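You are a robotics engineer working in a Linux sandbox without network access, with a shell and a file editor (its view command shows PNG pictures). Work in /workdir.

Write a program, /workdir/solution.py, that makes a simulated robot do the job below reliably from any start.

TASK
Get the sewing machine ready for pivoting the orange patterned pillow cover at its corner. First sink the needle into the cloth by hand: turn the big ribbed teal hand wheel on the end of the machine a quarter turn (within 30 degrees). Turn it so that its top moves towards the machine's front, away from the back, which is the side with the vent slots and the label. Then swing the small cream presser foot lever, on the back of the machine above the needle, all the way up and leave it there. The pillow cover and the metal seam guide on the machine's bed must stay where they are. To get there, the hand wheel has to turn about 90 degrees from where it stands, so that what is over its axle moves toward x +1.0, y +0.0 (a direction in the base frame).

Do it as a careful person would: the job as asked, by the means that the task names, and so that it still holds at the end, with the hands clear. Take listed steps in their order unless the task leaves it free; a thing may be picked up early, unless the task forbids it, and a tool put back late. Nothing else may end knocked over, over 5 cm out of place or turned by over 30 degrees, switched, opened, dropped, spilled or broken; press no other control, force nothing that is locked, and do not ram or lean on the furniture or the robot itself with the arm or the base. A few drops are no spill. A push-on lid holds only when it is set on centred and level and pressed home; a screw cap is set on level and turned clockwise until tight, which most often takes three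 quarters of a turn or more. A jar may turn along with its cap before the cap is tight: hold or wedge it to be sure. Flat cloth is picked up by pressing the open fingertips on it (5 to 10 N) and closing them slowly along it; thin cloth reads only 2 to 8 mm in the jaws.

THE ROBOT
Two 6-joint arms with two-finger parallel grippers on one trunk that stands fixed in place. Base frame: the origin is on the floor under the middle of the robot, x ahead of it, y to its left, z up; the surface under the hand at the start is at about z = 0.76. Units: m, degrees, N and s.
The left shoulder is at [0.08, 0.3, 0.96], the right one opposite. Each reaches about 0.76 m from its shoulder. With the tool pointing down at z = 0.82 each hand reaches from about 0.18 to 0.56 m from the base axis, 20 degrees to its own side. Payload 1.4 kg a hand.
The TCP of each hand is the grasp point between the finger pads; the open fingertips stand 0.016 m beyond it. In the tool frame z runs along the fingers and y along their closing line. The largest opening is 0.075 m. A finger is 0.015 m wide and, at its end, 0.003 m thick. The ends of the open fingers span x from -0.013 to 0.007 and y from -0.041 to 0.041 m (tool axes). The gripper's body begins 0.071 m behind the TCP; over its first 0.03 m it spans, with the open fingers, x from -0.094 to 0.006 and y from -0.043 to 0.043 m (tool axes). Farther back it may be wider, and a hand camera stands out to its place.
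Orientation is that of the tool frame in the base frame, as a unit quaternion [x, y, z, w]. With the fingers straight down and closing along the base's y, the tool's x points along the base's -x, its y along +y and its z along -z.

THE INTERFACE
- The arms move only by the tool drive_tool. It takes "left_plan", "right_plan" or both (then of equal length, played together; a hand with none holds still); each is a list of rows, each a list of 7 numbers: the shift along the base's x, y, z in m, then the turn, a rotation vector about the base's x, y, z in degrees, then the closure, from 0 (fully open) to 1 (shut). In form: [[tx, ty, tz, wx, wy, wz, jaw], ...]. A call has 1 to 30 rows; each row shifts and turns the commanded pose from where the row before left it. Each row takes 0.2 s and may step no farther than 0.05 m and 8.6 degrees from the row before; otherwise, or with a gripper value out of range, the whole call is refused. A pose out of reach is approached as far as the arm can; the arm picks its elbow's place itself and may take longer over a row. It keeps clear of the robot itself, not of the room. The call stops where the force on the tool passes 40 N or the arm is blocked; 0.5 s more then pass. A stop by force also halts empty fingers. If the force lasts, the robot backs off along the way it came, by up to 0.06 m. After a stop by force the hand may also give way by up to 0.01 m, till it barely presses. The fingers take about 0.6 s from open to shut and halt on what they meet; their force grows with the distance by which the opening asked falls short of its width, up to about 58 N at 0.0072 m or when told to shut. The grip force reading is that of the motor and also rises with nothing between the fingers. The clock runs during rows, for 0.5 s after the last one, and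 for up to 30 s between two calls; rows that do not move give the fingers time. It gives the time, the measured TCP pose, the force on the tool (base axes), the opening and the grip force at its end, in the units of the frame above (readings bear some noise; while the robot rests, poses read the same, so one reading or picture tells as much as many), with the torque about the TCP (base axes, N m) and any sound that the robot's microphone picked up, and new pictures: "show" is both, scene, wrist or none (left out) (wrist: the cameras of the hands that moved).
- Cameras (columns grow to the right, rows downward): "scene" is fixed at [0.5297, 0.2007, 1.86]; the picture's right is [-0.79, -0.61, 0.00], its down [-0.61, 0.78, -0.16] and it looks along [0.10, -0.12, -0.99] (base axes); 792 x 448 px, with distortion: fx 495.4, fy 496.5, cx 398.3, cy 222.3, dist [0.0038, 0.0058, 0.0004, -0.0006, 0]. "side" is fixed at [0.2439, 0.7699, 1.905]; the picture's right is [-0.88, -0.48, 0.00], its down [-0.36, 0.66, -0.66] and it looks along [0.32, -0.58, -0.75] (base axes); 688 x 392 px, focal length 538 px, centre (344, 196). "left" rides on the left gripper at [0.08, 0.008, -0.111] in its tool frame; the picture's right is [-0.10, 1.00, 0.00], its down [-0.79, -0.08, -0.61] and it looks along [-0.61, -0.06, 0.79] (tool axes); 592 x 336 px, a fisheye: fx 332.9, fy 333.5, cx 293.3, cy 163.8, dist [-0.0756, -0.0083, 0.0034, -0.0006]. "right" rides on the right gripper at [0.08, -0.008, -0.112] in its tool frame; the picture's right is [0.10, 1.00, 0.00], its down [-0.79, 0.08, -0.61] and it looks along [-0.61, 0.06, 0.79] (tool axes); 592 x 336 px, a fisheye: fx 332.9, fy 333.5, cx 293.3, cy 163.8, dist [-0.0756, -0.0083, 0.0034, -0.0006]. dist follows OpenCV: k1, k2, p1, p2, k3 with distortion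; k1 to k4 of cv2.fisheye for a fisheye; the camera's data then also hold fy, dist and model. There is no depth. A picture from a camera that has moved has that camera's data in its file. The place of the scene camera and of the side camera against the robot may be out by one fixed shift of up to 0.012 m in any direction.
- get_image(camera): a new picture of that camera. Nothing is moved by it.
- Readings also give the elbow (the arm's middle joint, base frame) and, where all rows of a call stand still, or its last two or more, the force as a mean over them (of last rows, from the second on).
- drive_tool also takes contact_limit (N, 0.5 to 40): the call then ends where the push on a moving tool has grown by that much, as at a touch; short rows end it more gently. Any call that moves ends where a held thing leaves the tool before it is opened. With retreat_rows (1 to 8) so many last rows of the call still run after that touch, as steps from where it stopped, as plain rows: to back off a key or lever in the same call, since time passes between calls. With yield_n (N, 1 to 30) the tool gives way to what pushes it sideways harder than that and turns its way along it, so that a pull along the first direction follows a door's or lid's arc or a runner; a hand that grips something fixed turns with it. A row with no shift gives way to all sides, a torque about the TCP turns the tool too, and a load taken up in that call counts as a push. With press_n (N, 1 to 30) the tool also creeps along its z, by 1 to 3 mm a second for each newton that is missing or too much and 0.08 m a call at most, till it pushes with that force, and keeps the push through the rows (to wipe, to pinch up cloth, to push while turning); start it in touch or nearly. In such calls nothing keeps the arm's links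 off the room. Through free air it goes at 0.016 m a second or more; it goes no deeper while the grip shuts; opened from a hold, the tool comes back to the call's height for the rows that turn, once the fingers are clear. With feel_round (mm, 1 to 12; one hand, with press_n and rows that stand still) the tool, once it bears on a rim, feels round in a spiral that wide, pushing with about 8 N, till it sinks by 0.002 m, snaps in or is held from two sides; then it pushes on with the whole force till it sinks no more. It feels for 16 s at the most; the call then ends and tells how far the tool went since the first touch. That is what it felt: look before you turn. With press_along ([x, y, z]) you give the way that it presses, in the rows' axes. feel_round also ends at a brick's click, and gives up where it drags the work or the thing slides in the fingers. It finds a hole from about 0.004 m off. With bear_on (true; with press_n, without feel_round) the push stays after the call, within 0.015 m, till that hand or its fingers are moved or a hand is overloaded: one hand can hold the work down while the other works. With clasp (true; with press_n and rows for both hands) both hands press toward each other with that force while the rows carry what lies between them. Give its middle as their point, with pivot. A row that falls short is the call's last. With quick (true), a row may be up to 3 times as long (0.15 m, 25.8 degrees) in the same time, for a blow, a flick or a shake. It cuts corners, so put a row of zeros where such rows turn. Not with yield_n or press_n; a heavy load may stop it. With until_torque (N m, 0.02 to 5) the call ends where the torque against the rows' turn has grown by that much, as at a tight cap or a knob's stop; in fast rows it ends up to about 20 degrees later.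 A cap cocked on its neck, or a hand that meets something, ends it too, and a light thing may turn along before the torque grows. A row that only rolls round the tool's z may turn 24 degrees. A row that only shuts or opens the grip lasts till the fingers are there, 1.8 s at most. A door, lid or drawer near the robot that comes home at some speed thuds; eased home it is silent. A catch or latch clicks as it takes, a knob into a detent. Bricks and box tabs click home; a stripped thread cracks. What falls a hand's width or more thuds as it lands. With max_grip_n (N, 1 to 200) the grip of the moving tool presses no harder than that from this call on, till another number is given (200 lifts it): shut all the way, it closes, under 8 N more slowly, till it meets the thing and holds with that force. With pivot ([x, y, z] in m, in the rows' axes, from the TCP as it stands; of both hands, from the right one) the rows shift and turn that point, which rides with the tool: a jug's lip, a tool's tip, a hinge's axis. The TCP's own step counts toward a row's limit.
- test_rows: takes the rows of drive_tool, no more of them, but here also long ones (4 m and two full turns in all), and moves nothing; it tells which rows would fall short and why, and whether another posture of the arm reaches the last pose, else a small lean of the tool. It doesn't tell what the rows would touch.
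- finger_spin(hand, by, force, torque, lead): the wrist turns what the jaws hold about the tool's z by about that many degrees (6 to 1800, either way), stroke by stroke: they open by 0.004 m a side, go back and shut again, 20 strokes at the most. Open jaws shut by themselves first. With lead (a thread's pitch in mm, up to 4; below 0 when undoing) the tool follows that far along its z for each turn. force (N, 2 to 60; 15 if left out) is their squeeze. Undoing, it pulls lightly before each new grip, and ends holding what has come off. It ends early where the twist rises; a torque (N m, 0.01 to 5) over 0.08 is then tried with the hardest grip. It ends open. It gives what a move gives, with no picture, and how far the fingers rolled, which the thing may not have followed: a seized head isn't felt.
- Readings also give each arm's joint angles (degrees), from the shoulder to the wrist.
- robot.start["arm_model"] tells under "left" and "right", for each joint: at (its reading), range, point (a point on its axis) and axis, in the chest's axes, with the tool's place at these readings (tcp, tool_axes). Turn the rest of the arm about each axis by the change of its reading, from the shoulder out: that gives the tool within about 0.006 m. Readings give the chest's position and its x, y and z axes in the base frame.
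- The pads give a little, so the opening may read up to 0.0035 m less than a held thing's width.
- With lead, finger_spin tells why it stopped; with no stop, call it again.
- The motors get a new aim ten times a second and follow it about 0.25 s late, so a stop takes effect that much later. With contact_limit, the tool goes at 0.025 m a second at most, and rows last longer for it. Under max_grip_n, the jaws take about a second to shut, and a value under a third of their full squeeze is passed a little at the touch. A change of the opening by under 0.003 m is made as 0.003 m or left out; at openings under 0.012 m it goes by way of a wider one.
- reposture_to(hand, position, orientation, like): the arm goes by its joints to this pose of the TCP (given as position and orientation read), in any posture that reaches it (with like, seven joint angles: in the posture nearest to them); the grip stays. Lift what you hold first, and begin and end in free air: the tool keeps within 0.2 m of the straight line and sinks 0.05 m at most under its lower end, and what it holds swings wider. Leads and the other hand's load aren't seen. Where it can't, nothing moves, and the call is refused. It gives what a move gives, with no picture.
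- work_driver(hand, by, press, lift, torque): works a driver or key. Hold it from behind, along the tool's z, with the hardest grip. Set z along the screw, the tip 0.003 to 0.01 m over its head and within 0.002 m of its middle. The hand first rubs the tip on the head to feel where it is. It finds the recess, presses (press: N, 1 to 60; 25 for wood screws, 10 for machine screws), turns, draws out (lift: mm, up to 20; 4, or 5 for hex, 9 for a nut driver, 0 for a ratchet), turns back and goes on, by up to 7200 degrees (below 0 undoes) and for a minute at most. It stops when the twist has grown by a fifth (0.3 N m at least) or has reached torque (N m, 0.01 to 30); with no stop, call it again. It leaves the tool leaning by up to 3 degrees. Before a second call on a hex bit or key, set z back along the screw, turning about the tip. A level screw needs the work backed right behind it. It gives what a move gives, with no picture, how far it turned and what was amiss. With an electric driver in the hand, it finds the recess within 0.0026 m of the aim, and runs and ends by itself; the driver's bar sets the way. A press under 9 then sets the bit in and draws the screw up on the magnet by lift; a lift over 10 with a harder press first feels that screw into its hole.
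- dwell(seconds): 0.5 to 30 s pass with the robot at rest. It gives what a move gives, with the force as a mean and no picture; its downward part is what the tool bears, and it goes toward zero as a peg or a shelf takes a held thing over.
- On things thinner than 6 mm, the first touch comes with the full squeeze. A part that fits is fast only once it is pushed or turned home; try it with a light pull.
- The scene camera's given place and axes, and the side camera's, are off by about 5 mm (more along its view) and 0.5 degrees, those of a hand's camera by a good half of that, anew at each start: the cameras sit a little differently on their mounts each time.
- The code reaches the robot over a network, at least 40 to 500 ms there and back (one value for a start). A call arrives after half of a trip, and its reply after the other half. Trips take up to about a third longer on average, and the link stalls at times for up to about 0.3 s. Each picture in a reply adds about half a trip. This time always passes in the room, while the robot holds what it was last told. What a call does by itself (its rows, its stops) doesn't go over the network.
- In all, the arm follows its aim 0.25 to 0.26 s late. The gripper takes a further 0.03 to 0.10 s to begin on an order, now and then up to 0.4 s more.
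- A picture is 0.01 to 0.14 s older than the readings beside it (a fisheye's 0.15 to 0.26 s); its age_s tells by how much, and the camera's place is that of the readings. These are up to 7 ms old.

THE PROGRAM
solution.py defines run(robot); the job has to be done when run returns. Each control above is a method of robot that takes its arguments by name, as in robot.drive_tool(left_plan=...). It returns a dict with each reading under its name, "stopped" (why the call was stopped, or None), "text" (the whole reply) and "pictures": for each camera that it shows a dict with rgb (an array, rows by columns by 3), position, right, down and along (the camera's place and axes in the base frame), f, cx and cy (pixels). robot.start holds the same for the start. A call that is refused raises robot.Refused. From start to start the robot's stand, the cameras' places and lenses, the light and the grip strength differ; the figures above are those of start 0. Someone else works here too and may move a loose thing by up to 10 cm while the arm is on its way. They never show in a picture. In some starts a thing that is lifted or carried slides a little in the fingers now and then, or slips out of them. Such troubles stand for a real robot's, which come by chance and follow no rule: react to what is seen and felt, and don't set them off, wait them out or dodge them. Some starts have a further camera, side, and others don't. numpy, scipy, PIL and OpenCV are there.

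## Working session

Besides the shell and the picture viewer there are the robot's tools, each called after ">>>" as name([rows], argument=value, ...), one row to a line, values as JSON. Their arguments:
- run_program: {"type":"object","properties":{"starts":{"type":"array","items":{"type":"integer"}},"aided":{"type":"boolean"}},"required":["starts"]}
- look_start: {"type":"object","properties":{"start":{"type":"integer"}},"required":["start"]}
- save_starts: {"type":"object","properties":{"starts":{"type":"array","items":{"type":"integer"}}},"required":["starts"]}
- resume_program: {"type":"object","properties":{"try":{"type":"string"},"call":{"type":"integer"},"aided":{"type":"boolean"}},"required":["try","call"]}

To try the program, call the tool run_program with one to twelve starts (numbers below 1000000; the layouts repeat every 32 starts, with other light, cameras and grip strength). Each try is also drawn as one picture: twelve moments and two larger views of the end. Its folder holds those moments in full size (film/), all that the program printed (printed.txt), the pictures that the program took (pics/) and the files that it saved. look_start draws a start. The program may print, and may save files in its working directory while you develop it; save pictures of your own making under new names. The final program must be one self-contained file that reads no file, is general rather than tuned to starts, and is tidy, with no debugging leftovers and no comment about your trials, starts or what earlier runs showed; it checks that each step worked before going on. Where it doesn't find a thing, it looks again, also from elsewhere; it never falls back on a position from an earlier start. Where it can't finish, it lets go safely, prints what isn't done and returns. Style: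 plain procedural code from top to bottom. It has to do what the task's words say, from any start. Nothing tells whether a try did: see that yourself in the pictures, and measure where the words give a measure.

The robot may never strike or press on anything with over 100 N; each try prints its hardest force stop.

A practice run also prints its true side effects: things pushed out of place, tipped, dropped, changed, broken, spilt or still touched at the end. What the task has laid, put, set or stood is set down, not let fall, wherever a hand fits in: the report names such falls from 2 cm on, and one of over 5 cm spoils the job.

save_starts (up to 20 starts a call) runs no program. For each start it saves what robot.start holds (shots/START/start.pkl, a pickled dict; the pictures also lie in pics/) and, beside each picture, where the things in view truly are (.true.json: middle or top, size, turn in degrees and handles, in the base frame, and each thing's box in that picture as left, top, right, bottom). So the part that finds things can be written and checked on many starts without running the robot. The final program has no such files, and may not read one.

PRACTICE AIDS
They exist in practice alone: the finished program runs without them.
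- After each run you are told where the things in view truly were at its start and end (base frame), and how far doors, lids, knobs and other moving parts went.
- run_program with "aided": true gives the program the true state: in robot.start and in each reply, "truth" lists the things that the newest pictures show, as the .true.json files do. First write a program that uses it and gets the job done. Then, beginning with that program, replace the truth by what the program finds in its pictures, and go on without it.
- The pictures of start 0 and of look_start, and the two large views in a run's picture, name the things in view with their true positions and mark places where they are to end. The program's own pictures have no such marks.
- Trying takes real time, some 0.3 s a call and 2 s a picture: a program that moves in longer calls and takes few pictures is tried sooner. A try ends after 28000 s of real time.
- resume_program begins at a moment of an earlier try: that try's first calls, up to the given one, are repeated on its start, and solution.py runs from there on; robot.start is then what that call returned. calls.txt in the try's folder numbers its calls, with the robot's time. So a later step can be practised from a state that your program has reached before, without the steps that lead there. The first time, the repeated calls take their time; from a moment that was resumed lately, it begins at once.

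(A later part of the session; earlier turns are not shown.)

>>> run_program(starts=[20,21,22,23,24,25])

```text
start 20: the program ran to its end; ended at 133 s after 119 calls; force stops 0; side effects: none; picture: runs/012_start20/film.png
truly, at the start (base frame, m): hand wheel middle [0.742, 0.16, 1.006], turned to 0.0 degrees (shut 0.0, open 360.0); presser foot lever middle [0.681, -0.16, 0.957], turned to -0.0 degrees (shut 0.0, open 70.0); pillow front panel middle [0.655, -0.239, 0.792], its own corners [[0.755, -0.363, 0.761], [0.767, -0.138, 0.843], [0.59, -0.092, 0.767], [0.656, -0.254, 0.766]], 71% lying open; magnetic seam guide middle [0.742, -0.126, 0.846], turned 90.0 degrees; thread spool middle [0.304, 0.31, 0.802], turned 90.0 degrees; thread spool middle [0.304, 0.258, 0.802], turned 90.0 degrees; thread spool middle [0.304, 0.362, 0.802], turned 90.0 degrees; thread spool middle [0.304, 0.206, 0.802], turned 90.0 degrees; thread spool middle [0.256, 0.31, 0.802], turned 90.0 degrees; thread rack middle [0.28, 0.31, 0.788], turned 90.0 degrees; practice square middle [0.5, 0.34, 0.76], its own corners [[0.565, 0.275, 0.76], [0.565, 0.405, 0.76], [0.435, 0.405, 0.76], [0.435, 0.275, 0.76]], 100% lying open; thread spool middle [0.304, 0.414, 0.802], turned 90.0 degrees; thread spool middle [0.256, 0.258, 0.802], turned 90.0 degrees; thread spool middle [0.256, 0.362, 0.802], turned 90.0 degrees; thread spool middle [0.256, 0.206, 0.802], turned 90.0 degrees; thread spool middle [0.256, 0.414, 0.802], turned 90.0 degrees
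truly, at the end (base frame, m): hand wheel middle [0.742, 0.16, 1.006], turned to 89.0 degrees (shut 0.0, open 360.0); presser foot lever middle [0.677, -0.16, 0.995], turned to 68.9 degrees (shut 0.0, open 70.0); pillow front panel middle [0.654, -0.239, 0.792], its own corners [[0.755, -0.363, 0.761], [0.767, -0.138, 0.843], [0.59, -0.092, 0.767], [0.656, -0.254, 0.766]], 71% lying open; magnetic seam guide middle [0.742, -0.126, 0.846], turned 90.0 degrees; sewing machine cord middle [0.569, -0.256, 0.772]; presser foot middle [0.739, -0.149, 0.875], slid to 0.0059 (shut -0.002, open 0.006); carrying handle middle [0.715, -0.065, 1.06], turned to -0.0 degrees (shut 0.0, open 90.0); needle bar middle [0.749, -0.148, 0.877], slid to -0.0179 (shut -0.018, open 0.013); practice square middle [0.5, 0.34, 0.76], its own corners [[0.565, 0.275, 0.76], [0.565, 0.405, 0.76], [0.435, 0.405, 0.76], [0.435, 0.275, 0.76]], 100% lying open; winder spindle middle [0.758, 0.096, 1.062], turned to -0.0 degrees (shut 0.0, open 360.0); power switch middle [0.759, 0.15, 0.865], turned to 12.0 degrees (shut -12.0, open 12.0); thread tension dial middle [0.799, -0.195, 1.008], turned to -0.0 degrees (shut -80.0, open 80.0); bobbin middle [0.715, 0.278, 0.769], turned -150.0 degrees; empty bobbin middle [0.715, 0.308, 0.769], turned -110.0 degrees; bobbin middle [0.715, 0.338, 0.769], turned -70.0 degrees; sewing machine middle [0.768, -0.039, 0.931], turned 90.0 degrees
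truly, parts that move: hand wheel turns from 0 (shut) to 360 (open) degrees: 0 at the start, 0 to 89 on the way, 89 at the end; presser foot lever turns from 0 (shut) to 70 (open) degrees: -0 at the start, -0 to 70 on the way, 68.9 at the end; winder spindle turns from 0 (shut) to 360 (open) degrees: -0 at the start, -0 to -0 on the way, -0 at the end; stitch pattern dial turns from -60 (shut) to 60 (open) degrees: -60 at the start, -60 to -60 on the way, -60 at the end; power switch turns from -12 (shut) to 12 (open) degrees: 12 at the start, 12 to 12 on the way, 12 at the end; carrying handle turns from 0 (shut) to 90 (open) degrees: -0 at the start, -0 to -0 on the way, -0 at the end; stitch length dial turns from -90 (shut) to 90 (open) degrees: -30 at the start, -30 to -30 on the way, -30 at the end; presser foot slides from -2 (shut) to 6 (open) mm: -0.9 at the start, -0.9 to 6 on the way, 5.9 at the end
The hand wheel is turned by 87 degrees.
The presser foot lever stands at 68 of 70 degrees.

start 21: the program ran to its end; ended at 94 s after 95 calls; force stops 0; side effects: none; picture: runs/012_start21/film.png
truly, at the start (base frame, m): hand wheel middle [0.742, 0.21, 1.006], turned to 0.0 degrees (shut 0.0, open 360.0); presser foot lever middle [0.681, -0.11, 0.957], turned to -0.0 degrees (shut 0.0, open 70.0); pillow front panel middle [0.655, -0.189, 0.792], its own corners [[0.755, -0.313, 0.761], [0.767, -0.088, 0.843], [0.59, -0.042, 0.767], [0.656, -0.204, 0.766]], 71% lying open; magnetic seam guide middle [0.742, -0.076, 0.846], turned 90.0 degrees; thread spool middle [0.304, 0.308, 0.802], turned 90.0 degrees; thread spool middle [0.304, 0.256, 0.802], turned 90.0 degrees; thread spool middle [0.304, 0.36, 0.802], turned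 90.0 degrees; thread spool middle [0.256, 0.308, 0.802], turned 90.0 degrees; thread spool middle [0.304, 0.412, 0.802], turned 90.0 degrees; thread spool middle [0.256, 0.256, 0.802], turned 90.0 degrees; thread spool middle [0.256, 0.36, 0.802], turned 90.0 degrees; thread rack middle [0.28, 0.36, 0.788], turned 90.0 degrees; practice square middle [0.5, 0.39, 0.76], its own corners [[0.565, 0.325, 0.76], [0.565, 0.455, 0.76], [0.435, 0.455, 0.76], [0.435, 0.325, 0.76]], 100% lying open; thread spool middle [0.256, 0.412, 0.802], turned 90.0 degrees; thread spool middle [0.304, 0.464, 0.802], turned 90.0 degrees; sewing machine cord middle [0.569, -0.206, 0.772]
truly, at the end (base frame, m): hand wheel middle [0.742, 0.21, 1.006], turned to 91.0 degrees (shut 0.0, open 360.0); presser foot lever middle [0.677, -0.11, 0.995], turned to 68.9 degrees (shut 0.0, open 70.0); pillow front panel middle [0.654, -0.189, 0.792], its own corners [[0.755, -0.313, 0.761], [0.767, -0.088, 0.843], [0.59, -0.042, 0.767], [0.656, -0.204, 0.766]], 71% lying open; magnetic seam guide middle [0.742, -0.076, 0.846], turned 90.0 degrees; sewing machine cord middle [0.569, -0.206, 0.772]; pillow back panel middle [0.656, -0.189, 0.792], its own corners [[0.757, -0.313, 0.76], [0.768, -0.088, 0.841], [0.591, -0.042, 0.767], [0.659, -0.204, 0.767]], 71% lying open; presser foot middle [0.739, -0.099, 0.875], slid to 0.0059 (shut -0.002, open 0.006); needle bar middle [0.749, -0.098, 0.877], slid to -0.018 (shut -0.018, open 0.013); carrying handle middle [0.715, -0.015, 1.06], turned to -0.0 degrees (shut 0.0, open 90.0); practice square middle [0.5, 0.39, 0.76], its own corners [[0.565, 0.325, 0.76], [0.565, 0.455, 0.76], [0.435, 0.455, 0.76], [0.435, 0.325, 0.76]], 100% lying open; thread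 tension dial middle [0.799, -0.145, 1.008], turned to -0.0 degrees (shut -80.0, open 80.0); sewing machine middle [0.768, 0.011, 0.931], turned 90.0 degrees; winder spindle middle [0.758, 0.146, 1.062], turned to 0.0 degrees (shut 0.0, open 360.0); power switch middle [0.759, 0.2, 0.865], turned to 12.0 degrees (shut -12.0, open 12.0); thread spool middle [0.304, 0.308, 0.802], turned 90.0 degrees; thread spool middle [0.304, 0.36, 0.802], turned 90.0 degrees
truly, parts that move: hand wheel turns from 0 (shut) to 360 (open) degrees: 0 at the start, -0.1 to 91 on the way, 91 at the end; presser foot lever turns from 0 (shut) to 70 (open) degrees: -0 at the start, -0 to 70 on the way, 68.9 at the end; winder spindle turns from 0 (shut) to 360 (open) degrees: -0 at the start, -0 to -0 on the way, 0 at the end; power switch turns from -12 (shut) to 12 (open) degrees: 12 at the start, 12 to 12 on the way, 12 at the end; stitch pattern dial turns from -60 (shut) to 60 (open) degrees: -60 at the start, -60 to -60 on the way, -60 at the end; stitch length dial turns from -90 (shut) to 90 (open) degrees: -30 at the start, -30 to -30 on the way, -30 at the end; carrying handle turns from 0 (shut) to 90 (open) degrees: -0 at the start, -0 to -0 on the way, -0 at the end; presser foot slides from -2 (shut) to 6 (open) mm: -0.9 at the start, -0.9 to 6 on the way, 5.9 at the end
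The hand wheel is turned by 90 degrees.
The presser foot lever stands at 68 of 70 degrees.

start 22: the program ran to its end; ended at 97 s after 95 calls; force stops 0; side effects: none; picture: runs/012_start22/film.png
truly, at the start (base frame, m): hand wheel middle [0.692, 0.16, 1.006], turned to 0.0 degrees (shut 0.0, open 360.0); presser foot lever middle [0.631, -0.16, 0.957], turned to -0.0 degrees (shut 0.0, open 70.0); pillow front panel middle [0.605, -0.239, 0.792], its own corners [[0.705, -0.363, 0.761], [0.717, -0.138, 0.843], [0.54, -0.092, 0.767], [0.606, -0.254, 0.766]], 71% lying open; magnetic seam guide middle [0.692, -0.126, 0.846], turned 90.0 degrees; practice square middle [0.45, 0.34, 0.76], its own corners [[0.515, 0.275, 0.76], [0.515, 0.405, 0.76], [0.385, 0.405, 0.76], [0.385, 0.275, 0.76]], 100% lying open; thread spool middle [0.254, 0.31, 0.802], turned 90.0 degrees; thread spool middle [0.254, 0.258, 0.802], turned 90.0 degrees; sewing machine cord middle [0.519, -0.256, 0.772]; thread spool middle [0.254, 0.362, 0.802], turned 90.0 degrees; thread spool middle [0.254, 0.206, 0.802], turned 90.0 degrees; thread spool middle [0.254, 0.414, 0.802], turned 90.0 degrees; thread rack middle [0.23, 0.31, 0.788], turned 90.0 degrees; thread spool middle [0.206, 0.31, 0.802], turned 90.0 degrees; thread spool middle [0.206, 0.258, 0.802], turned 90.0 degrees; thread spool middle [0.206, 0.362, 0.802], turned 90.0 degrees; thread spool middle [0.206, 0.206, 0.802], turned 90.0 degrees
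truly, at the end (base frame, m): hand wheel middle [0.692, 0.16, 1.006], turned to 92.9 degrees (shut 0.0, open 360.0); presser foot lever middle [0.627, -0.16, 0.995], turned to 68.9 degrees (shut 0.0, open 70.0); pillow front panel middle [0.604, -0.239, 0.792], its own corners [[0.705, -0.363, 0.761], [0.717, -0.138, 0.843], [0.54, -0.092, 0.767], [0.606, -0.254, 0.766]], 71% lying open; magnetic seam guide middle [0.692, -0.126, 0.846], turned 90.0 degrees; sewing machine cord middle [0.519, -0.256, 0.772]; pillow back panel middle [0.606, -0.239, 0.792], its own corners [[0.707, -0.363, 0.76], [0.718, -0.138, 0.841], [0.541, -0.092, 0.767], [0.609, -0.254, 0.767]], 71% lying open; presser foot middle [0.689, -0.149, 0.875], slid to 0.0059 (shut -0.002, open 0.006); carrying handle middle [0.665, -0.065, 1.06], turned to -0.0 degrees (shut 0.0, open 90.0); needle bar middle [0.699, -0.148, 0.877], slid to -0.0181 (shut -0.018, open 0.013); practice square middle [0.45, 0.34, 0.76], its own corners [[0.515, 0.275, 0.76], [0.515, 0.405, 0.76], [0.385, 0.405, 0.76], [0.385, 0.275, 0.76]], 100% lying open; thread tension dial middle [0.749, -0.195, 1.008], turned to -0.0 degrees (shut -80.0, open 80.0); sewing machine middle [0.718, -0.039, 0.931], turned 90.0 degrees; winder spindle middle [0.708, 0.096, 1.062], turned to -0.0 degrees (shut 0.0, open 360.0); power switch middle [0.709, 0.15, 0.865], turned to 12.0 degrees (shut -12.0, open 12.0); thread spool middle [0.254, 0.31, 0.802], turned 90.0 degrees; thread spool middle [0.254, 0.258, 0.802], turned 90.0 degrees
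truly, parts that move: hand wheel turns from 0 (shut) to 360 (open) degrees: 0 at the start, 0 to 93 on the way, 92.9 at the end; presser foot lever turns from 0 (shut) to 70 (open) degrees: -0 at the start, -0 to 70 on the way, 68.9 at the end; presser foot slides from -2 (shut) to 6 (open) mm: -0.9 at the start, -0.9 to 6 on the way, 5.9 at the end; winder spindle turns from 0 (shut) to 360 (open) degrees: -0 at the start, -0 to -0 on the way, -0 at the end; stitch pattern dial turns from -60 (shut) to 60 (open) degrees: -60 at the start, -60 to -60 on the way, -60 at the end; power switch turns from -12 (shut) to 12 (open) degrees: 12 at the start, 12 to 12 on the way, 12 at the end; stitch length dial turns from -90 (shut) to 90 (open) degrees: -30 at the start, -30 to -30 on the way, -30 at the end; carrying handle turns from 0 (shut) to 90 (open) degrees: -0 at the start, -0 to -0 on the way, -0 at the end
The hand wheel is turned by 91 degrees.
The presser foot lever stands at 70 of 70 degrees.

start 23: the program ran to its end; ended at 124 s after 93 calls; force stops 0; side effects: none; picture: runs/012_start23/film.png
truly, at the start (base frame, m): hand wheel middle [0.742, 0.16, 1.006], turned to 0.0 degrees (shut 0.0, open 360.0); presser foot lever middle [0.681, -0.16, 0.957], turned to -0.0 degrees (shut 0.0, open 70.0); pillow front panel middle [0.655, -0.239, 0.792], its own corners [[0.755, -0.363, 0.761], [0.767, -0.138, 0.843], [0.59, -0.092, 0.767], [0.656, -0.254, 0.766]], 71% lying open; magnetic seam guide middle [0.742, -0.126, 0.846], turned 90.0 degrees; thread spool middle [0.304, 0.31, 0.802], turned 90.0 degrees; thread spool middle [0.304, 0.258, 0.802], turned 90.0 degrees; thread spool middle [0.304, 0.362, 0.802], turned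 90.0 degrees; thread spool middle [0.304, 0.206, 0.802], turned 90.0 degrees; thread spool middle [0.256, 0.31, 0.802], turned 90.0 degrees; thread rack middle [0.28, 0.31, 0.788], turned 90.0 degrees; practice square middle [0.5, 0.34, 0.76], its own corners [[0.565, 0.275, 0.76], [0.565, 0.405, 0.76], [0.435, 0.405, 0.76], [0.435, 0.275, 0.76]], 100% lying open; thread spool middle [0.256, 0.258, 0.802], turned 90.0 degrees; thread spool middle [0.304, 0.414, 0.802], turned 90.0 degrees; thread spool middle [0.256, 0.362, 0.802], turned 90.0 degrees; thread spool middle [0.256, 0.206, 0.802], turned 90.0 degrees; thread spool middle [0.256, 0.414, 0.802], turned 90.0 degrees
truly, at the end (base frame, m): hand wheel middle [0.742, 0.16, 1.006], turned to 91.6 degrees (shut 0.0, open 360.0); presser foot lever middle [0.677, -0.16, 0.995], turned to 68.9 degrees (shut 0.0, open 70.0); pillow front panel middle [0.654, -0.239, 0.792], its own corners [[0.755, -0.363, 0.761], [0.767, -0.138, 0.843], [0.59, -0.092, 0.767], [0.656, -0.254, 0.766]], 71% lying open; magnetic seam guide middle [0.742, -0.126, 0.846], turned 90.0 degrees; sewing machine cord middle [0.569, -0.256, 0.772]; presser foot middle [0.739, -0.149, 0.875], slid to 0.0059 (shut -0.002, open 0.006); carrying handle middle [0.715, -0.065, 1.06], turned to -0.0 degrees (shut 0.0, open 90.0); needle bar middle [0.749, -0.148, 0.877], slid to -0.018 (shut -0.018, open 0.013); practice square middle [0.5, 0.34, 0.76], its own corners [[0.565, 0.275, 0.76], [0.565, 0.405, 0.76], [0.435, 0.405, 0.76], [0.435, 0.275, 0.76]], 100% lying open; winder spindle middle [0.758, 0.096, 1.062], turned to -0.0 degrees (shut 0.0, open 360.0); thread tension dial middle [0.799, -0.195, 1.008], turned to -0.0 degrees (shut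 -80.0, open 80.0); power switch middle [0.759, 0.15, 0.865], turned to 12.0 degrees (shut -12.0, open 12.0); sewing machine middle [0.768, -0.039, 0.931], turned 90.0 degrees; bobbin middle [0.715, 0.278, 0.769], turned -150.0 degrees; empty bobbin middle [0.715, 0.308, 0.769], turned -110.0 degrees; bobbin middle [0.715, 0.338, 0.769], turned -70.0 degrees
truly, parts that move: hand wheel turns from 0 (shut) to 360 (open) degrees: 0 at the start, -0.1 to 91.6 on the way, 91.6 at the end; presser foot lever turns from 0 (shut) to 70 (open) degrees: -0 at the start, -0 to 70 on the way, 68.9 at the end; winder spindle turns from 0 (shut) to 360 (open) degrees: -0 at the start, -0 to -0 on the way, -0 at the end; power switch turns from -12 (shut) to 12 (open) degrees: 12 at the start, 12 to 12 on the way, 12 at the end; stitch pattern dial turns from -60 (shut) to 60 (open) degrees: -60 at the start, -60 to -60 on the way, -60 at the end; stitch length dial turns from -90 (shut) to 90 (open) degrees: -30 at the start, -30 to -30 on the way, -30 at the end; carrying handle turns from 0 (shut) to 90 (open) degrees: -0 at the start, -0 to -0 on the way, -0 at the end; presser foot slides from -2 (shut) to 6 (open) mm: -0.9 at the start, -0.9 to 6 on the way, 5.9 at the end
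The hand wheel is turned by 91 degrees.
The presser foot lever stands at 68 of 70 degrees.

start 24: the program ran to its end; ended at 95 s after 95 calls; force stops 0; side effects: none; picture: runs/012_start24/film.png
truly, at the start (base frame, m): hand wheel middle [0.692, 0.16, 1.006], turned to 0.0 degrees (shut 0.0, open 360.0); presser foot lever middle [0.631, -0.16, 0.957], turned to -0.0 degrees (shut 0.0, open 70.0); pillow front panel middle [0.605, -0.239, 0.792], its own corners [[0.705, -0.363, 0.761], [0.717, -0.138, 0.843], [0.54, -0.092, 0.767], [0.606, -0.254, 0.766]], 71% lying open; magnetic seam guide middle [0.692, -0.126, 0.846], turned 90.0 degrees; practice square middle [0.45, 0.34, 0.76], its own corners [[0.515, 0.275, 0.76], [0.515, 0.405, 0.76], [0.385, 0.405, 0.76], [0.385, 0.275, 0.76]], 100% lying open; thread spool middle [0.254, 0.31, 0.802], turned 90.0 degrees; thread spool middle [0.254, 0.258, 0.802], turned 90.0 degrees; sewing machine cord middle [0.519, -0.256, 0.772]; thread spool middle [0.254, 0.362, 0.802], turned 90.0 degrees; thread spool middle [0.254, 0.206, 0.802], turned 90.0 degrees; thread spool middle [0.254, 0.414, 0.802], turned 90.0 degrees; thread rack middle [0.23, 0.31, 0.788], turned 90.0 degrees; thread spool middle [0.206, 0.31, 0.802], turned 90.0 degrees; thread spool middle [0.206, 0.258, 0.802], turned 90.0 degrees; thread spool middle [0.206, 0.362, 0.802], turned 90.0 degrees; thread spool middle [0.206, 0.206, 0.802], turned 90.0 degrees
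truly, at the end (base frame, m): hand wheel middle [0.692, 0.16, 1.006], turned to 89.0 degrees (shut 0.0, open 360.0); presser foot lever middle [0.627, -0.16, 0.995], turned to 68.9 degrees (shut 0.0, open 70.0); pillow front panel middle [0.604, -0.239, 0.792], its own corners [[0.705, -0.363, 0.761], [0.717, -0.138, 0.843], [0.54, -0.092, 0.767], [0.606, -0.254, 0.766]], 71% lying open; magnetic seam guide middle [0.692, -0.126, 0.846], turned 90.0 degrees; sewing machine cord middle [0.519, -0.256, 0.772]; presser foot middle [0.689, -0.149, 0.875], slid to 0.0059 (shut -0.002, open 0.006); carrying handle middle [0.665, -0.065, 1.06], turned to -0.0 degrees (shut 0.0, open 90.0); needle bar middle [0.699, -0.148, 0.877], slid to -0.0179 (shut -0.018, open 0.013); practice square middle [0.45, 0.34, 0.76], its own corners [[0.515, 0.275, 0.76], [0.515, 0.405, 0.76], [0.385, 0.405, 0.76], [0.385, 0.275, 0.76]], 100% lying open; winder spindle middle [0.708, 0.096, 1.062], turned to -0.0 degrees (shut 0.0, open 360.0); power switch middle [0.709, 0.15, 0.865], turned to 12.0 degrees (shut -12.0, open 12.0); bobbin middle [0.665, 0.278, 0.769], turned -150.0 degrees; empty bobbin middle [0.665, 0.308, 0.769], turned -110.0 degrees; thread tension dial middle [0.749, -0.195, 1.008], turned to -0.0 degrees (shut -80.0, open 80.0); bobbin middle [0.665, 0.338, 0.769], turned -70.0 degrees; stitch pattern dial middle [0.749, 0.09, 1.008], turned to -60.0 degrees (shut -60.0, open 60.0)
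truly, parts that move: hand wheel turns from 0 (shut) to 360 (open) degrees: 0 at the start, -0.1 to 89 on the way, 89 at the end; presser foot lever turns from 0 (shut) to 70 (open) degrees: -0 at the start, -0 to 70 on the way, 68.9 at the end; presser foot slides from -2 (shut) to 6 (open) mm: -0.9 at the start, -0.9 to 6 on the way, 5.9 at the end; winder spindle turns from 0 (shut) to 360 (open) degrees: -0 at the start, -0 to -0 on the way, -0 at the end; stitch pattern dial turns from -60 (shut) to 60 (open) degrees: -60 at the start, -60 to -60 on the way, -60 at the end; carrying handle turns from 0 (shut) to 90 (open) degrees: -0 at the start, -0 to -0 on the way, -0 at the end; power switch turns from -12 (shut) to 12 (open) degrees: 12 at the start, 12 to 12 on the way, 12 at the end; stitch length dial turns from -90 (shut) to 90 (open) degrees: -30 at the start, -30 to -30 on the way, -30 at the end
The hand wheel is turned by 87 degrees.
The presser foot lever stands at 67 of 70 degrees.

start 25: the program ran to its end; ended at 90 s after 79 calls; force stops 0; side effects: none; picture: runs/012_start25/film.png
truly, at the start (base frame, m): hand wheel middle [0.742, 0.16, 1.006], turned to 0.0 degrees (shut 0.0, open 360.0); presser foot lever middle [0.681, -0.16, 0.957], turned to -0.0 degrees (shut 0.0, open 70.0); pillow front panel middle [0.655, -0.239, 0.792], its own corners [[0.755, -0.363, 0.761], [0.767, -0.138, 0.843], [0.59, -0.092, 0.767], [0.656, -0.254, 0.766]], 71% lying open; magnetic seam guide middle [0.742, -0.126, 0.846], turned 90.0 degrees; thread spool middle [0.304, 0.31, 0.802], turned 90.0 degrees; thread spool middle [0.304, 0.258, 0.802], turned 90.0 degrees; thread spool middle [0.304, 0.362, 0.802], turned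 90.0 degrees; thread spool middle [0.304, 0.206, 0.802], turned 90.0 degrees; thread spool middle [0.256, 0.31, 0.802], turned 90.0 degrees; practice square middle [0.5, 0.34, 0.76], its own corners [[0.565, 0.275, 0.76], [0.565, 0.405, 0.76], [0.435, 0.405, 0.76], [0.435, 0.275, 0.76]], 100% lying open; thread rack middle [0.28, 0.31, 0.788], turned 90.0 degrees; thread spool middle [0.304, 0.414, 0.802], turned 90.0 degrees; thread spool middle [0.256, 0.258, 0.802], turned 90.0 degrees; thread spool middle [0.256, 0.362, 0.802], turned 90.0 degrees; thread spool middle [0.256, 0.206, 0.802], turned 90.0 degrees; thread spool middle [0.256, 0.414, 0.802], turned 90.0 degrees
truly, at the end (base frame, m): hand wheel middle [0.742, 0.16, 1.006], turned to 88.0 degrees (shut 0.0, open 360.0); presser foot lever middle [0.677, -0.16, 0.995], turned to 69.0 degrees (shut 0.0, open 70.0); pillow front panel middle [0.654, -0.239, 0.792], its own corners [[0.755, -0.363, 0.761], [0.767, -0.138, 0.843], [0.59, -0.092, 0.767], [0.656, -0.254, 0.766]], 71% lying open; magnetic seam guide middle [0.742, -0.126, 0.846], turned 90.0 degrees; sewing machine cord middle [0.569, -0.256, 0.772]; presser foot middle [0.739, -0.149, 0.875], slid to 0.0059 (shut -0.002, open 0.006); carrying handle middle [0.715, -0.065, 1.06], turned to -0.0 degrees (shut 0.0, open 90.0); needle bar middle [0.749, -0.148, 0.877], slid to -0.0179 (shut -0.018, open 0.013); practice square middle [0.5, 0.34, 0.76], its own corners [[0.565, 0.275, 0.76], [0.565, 0.405, 0.76], [0.435, 0.405, 0.76], [0.435, 0.275, 0.76]], 100% lying open; winder spindle middle [0.758, 0.096, 1.062], turned to 0.0 degrees (shut 0.0, open 360.0); thread tension dial middle [0.799, -0.195, 1.008], turned to -0.0 degrees (shut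 -80.0, open 80.0); power switch middle [0.759, 0.15, 0.865], turned to 12.0 degrees (shut -12.0, open 12.0); sewing machine middle [0.768, -0.039, 0.931], turned 90.0 degrees; bobbin middle [0.715, 0.278, 0.769], turned -150.0 degrees; empty bobbin middle [0.715, 0.308, 0.769], turned -110.0 degrees; bobbin middle [0.715, 0.338, 0.769], turned -70.0 degrees
truly, parts that move: hand wheel turns from 0 (shut) to 360 (open) degrees: 0 at the start, 0 to 88.5 on the way, 88 at the end; presser foot lever turns from 0 (shut) to 70 (open) degrees: -0 at the start, -0 to 70 on the way, 69 at the end; winder spindle turns from 0 (shut) to 360 (open) degrees: -0 at the start, -0 to -0 on the way, 0 at the end; power switch turns from -12 (shut) to 12 (open) degrees: 12 at the start, 12 to 12 on the way, 12 at the end; stitch pattern dial turns from -60 (shut) to 60 (open) degrees: -60 at the start, -60 to -60 on the way, -60 at the end; stitch length dial turns from -90 (shut) to 90 (open) degrees: -30 at the start, -30 to -30 on the way, -30 at the end; carrying handle turns from 0 (shut) to 90 (open) degrees: -0 at the start, -0 to -0 on the way, -0 at the end; thread tension dial turns from -80 (shut) to 80 (open) degrees: -0 at the start, -0 to -0 on the way, -0 at the end
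The hand wheel is turned by 88 degrees.
The presser foot lever stands at 68 of 70 degrees.
```

View /workdir/runs/012_start20/film.png

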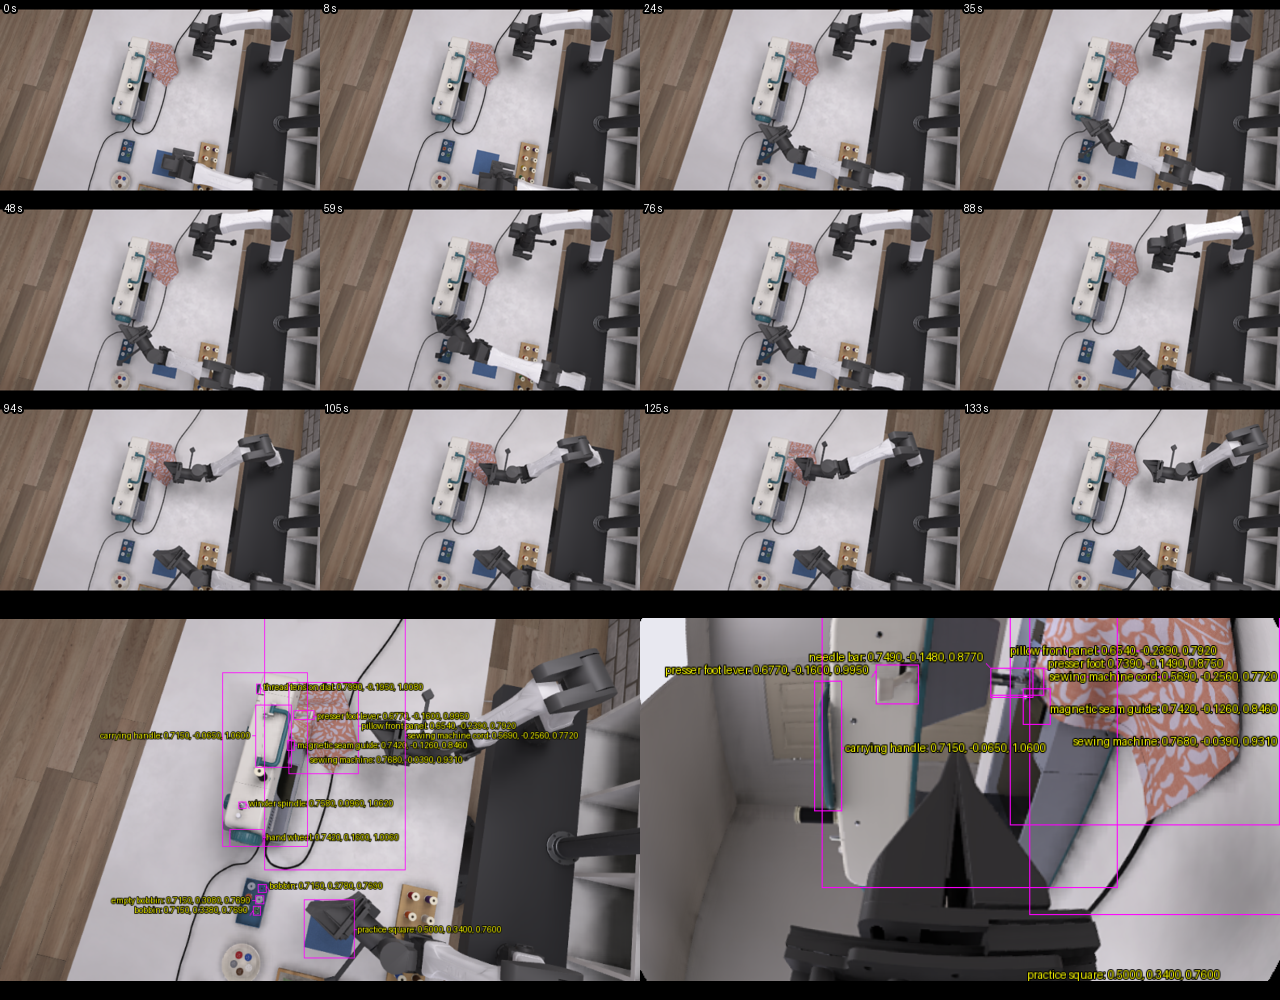

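```bash
cd /workdir && head -c 1500 runs/012_start20/calls.txt; echo; for d in runs/012_start*; do echo $d $(ls $d/pics/*.png | sed 's/.*_//' | sort | uniq -c | tr '\n' ' ') grips $(grep -c max_grip $d/calls.txt); done
```

```text
1 1.9 s drive_tool
2 2.1 s get_image
3 3.4 s drive_tool
4 3.6 s get_image
5 5.2 s drive_tool
6 5.5 s get_image
7 7.1 s drive_tool
8 7.3 s get_image
9 7.7 s get_image
10 12.9 s drive_tool
11 14.6 s drive_tool
12 14.9 s get_image
13 16.2 s drive_tool
14 17.1 s drive_tool
15 18.0 s drive_tool
16 19.0 s drive_tool
17 19.9 s drive_tool
18 20.8 s drive_tool
19 21.7 s drive_tool
20 22.7 s drive_tool
21 22.9 s get_image
22 24.0 s drive_tool
23 24.9 s drive_tool
24 25.9 s drive_tool
25 26.1 s get_image
26 27.2 s drive_tool
27 28.1 s drive_tool
28 29.1 s drive_tool
29 30.0 s drive_tool
30 30.9 s drive_tool
31 31.8 s drive_tool
32 32.8 s drive_tool
33 33.7 s drive_tool
34 34.6 s drive_tool
35 35.5 s drive_tool
36 36.5 s drive_tool
37 37.4 s drive_tool
38 39.3 s drive_tool
39 42.6 s drive_tool
40 43.6 s drive_tool
41 44.7 s drive_tool
42 46.2 s drive_tool
43 48.4 s drive_tool
44 49.3 s drive_tool
45 50.2 s drive_tool
46 50.5 s get_image
47 51.6 s drive_tool
48 52.5 s drive_tool
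49 53.4 s drive_tool
50 54.4 s drive_tool
51 55.9 s drive_tool
52 59.4 s drive_tool
53 60.4 s drive_tool
54 61.9 s drive_tool
55 63.4 s drive_tool
56 65.7 s drive_tool
57 66.6 s drive_tool
58 67.5 s drive_tool
59 68.5 s drive_tool
60 69.4 s drive_tool
61 70.3 s drive_tool
62 71.2 s drive_tool
63 72.2 s drive_tool
64 72.4 s get_image
65 73.5 s drive_tool
66 74.5 s drive_tool
67 75.4 s drive_tool
68 76.3 s drive_tool
69 77.2 s drive_tool
70 78.2 s drive_tool
71 79.1 s drive_tool
72 80.0 s drive_tool
73 80.2 s get_im
runs/012_start20 12 left.png 5 right.png 3 scene.png 1 side.png grips 0
runs/012_start21 7 left.png 5 right.png 3 scene.png 1 side.png grips 0
runs/012_start22 10 left.png 5 right.png 3 scene.png 1 side.png grips 0
runs/012_start23 7 left.png 5 right.png 3 scene.png 1 side.png grips 0
runs/012_start24 8 left.png 5 right.png 3 scene.png 1 side.png grips 0
runs/012_start25 7 left.png 5 right.png 3 scene.png 1 side.png grips 0
```

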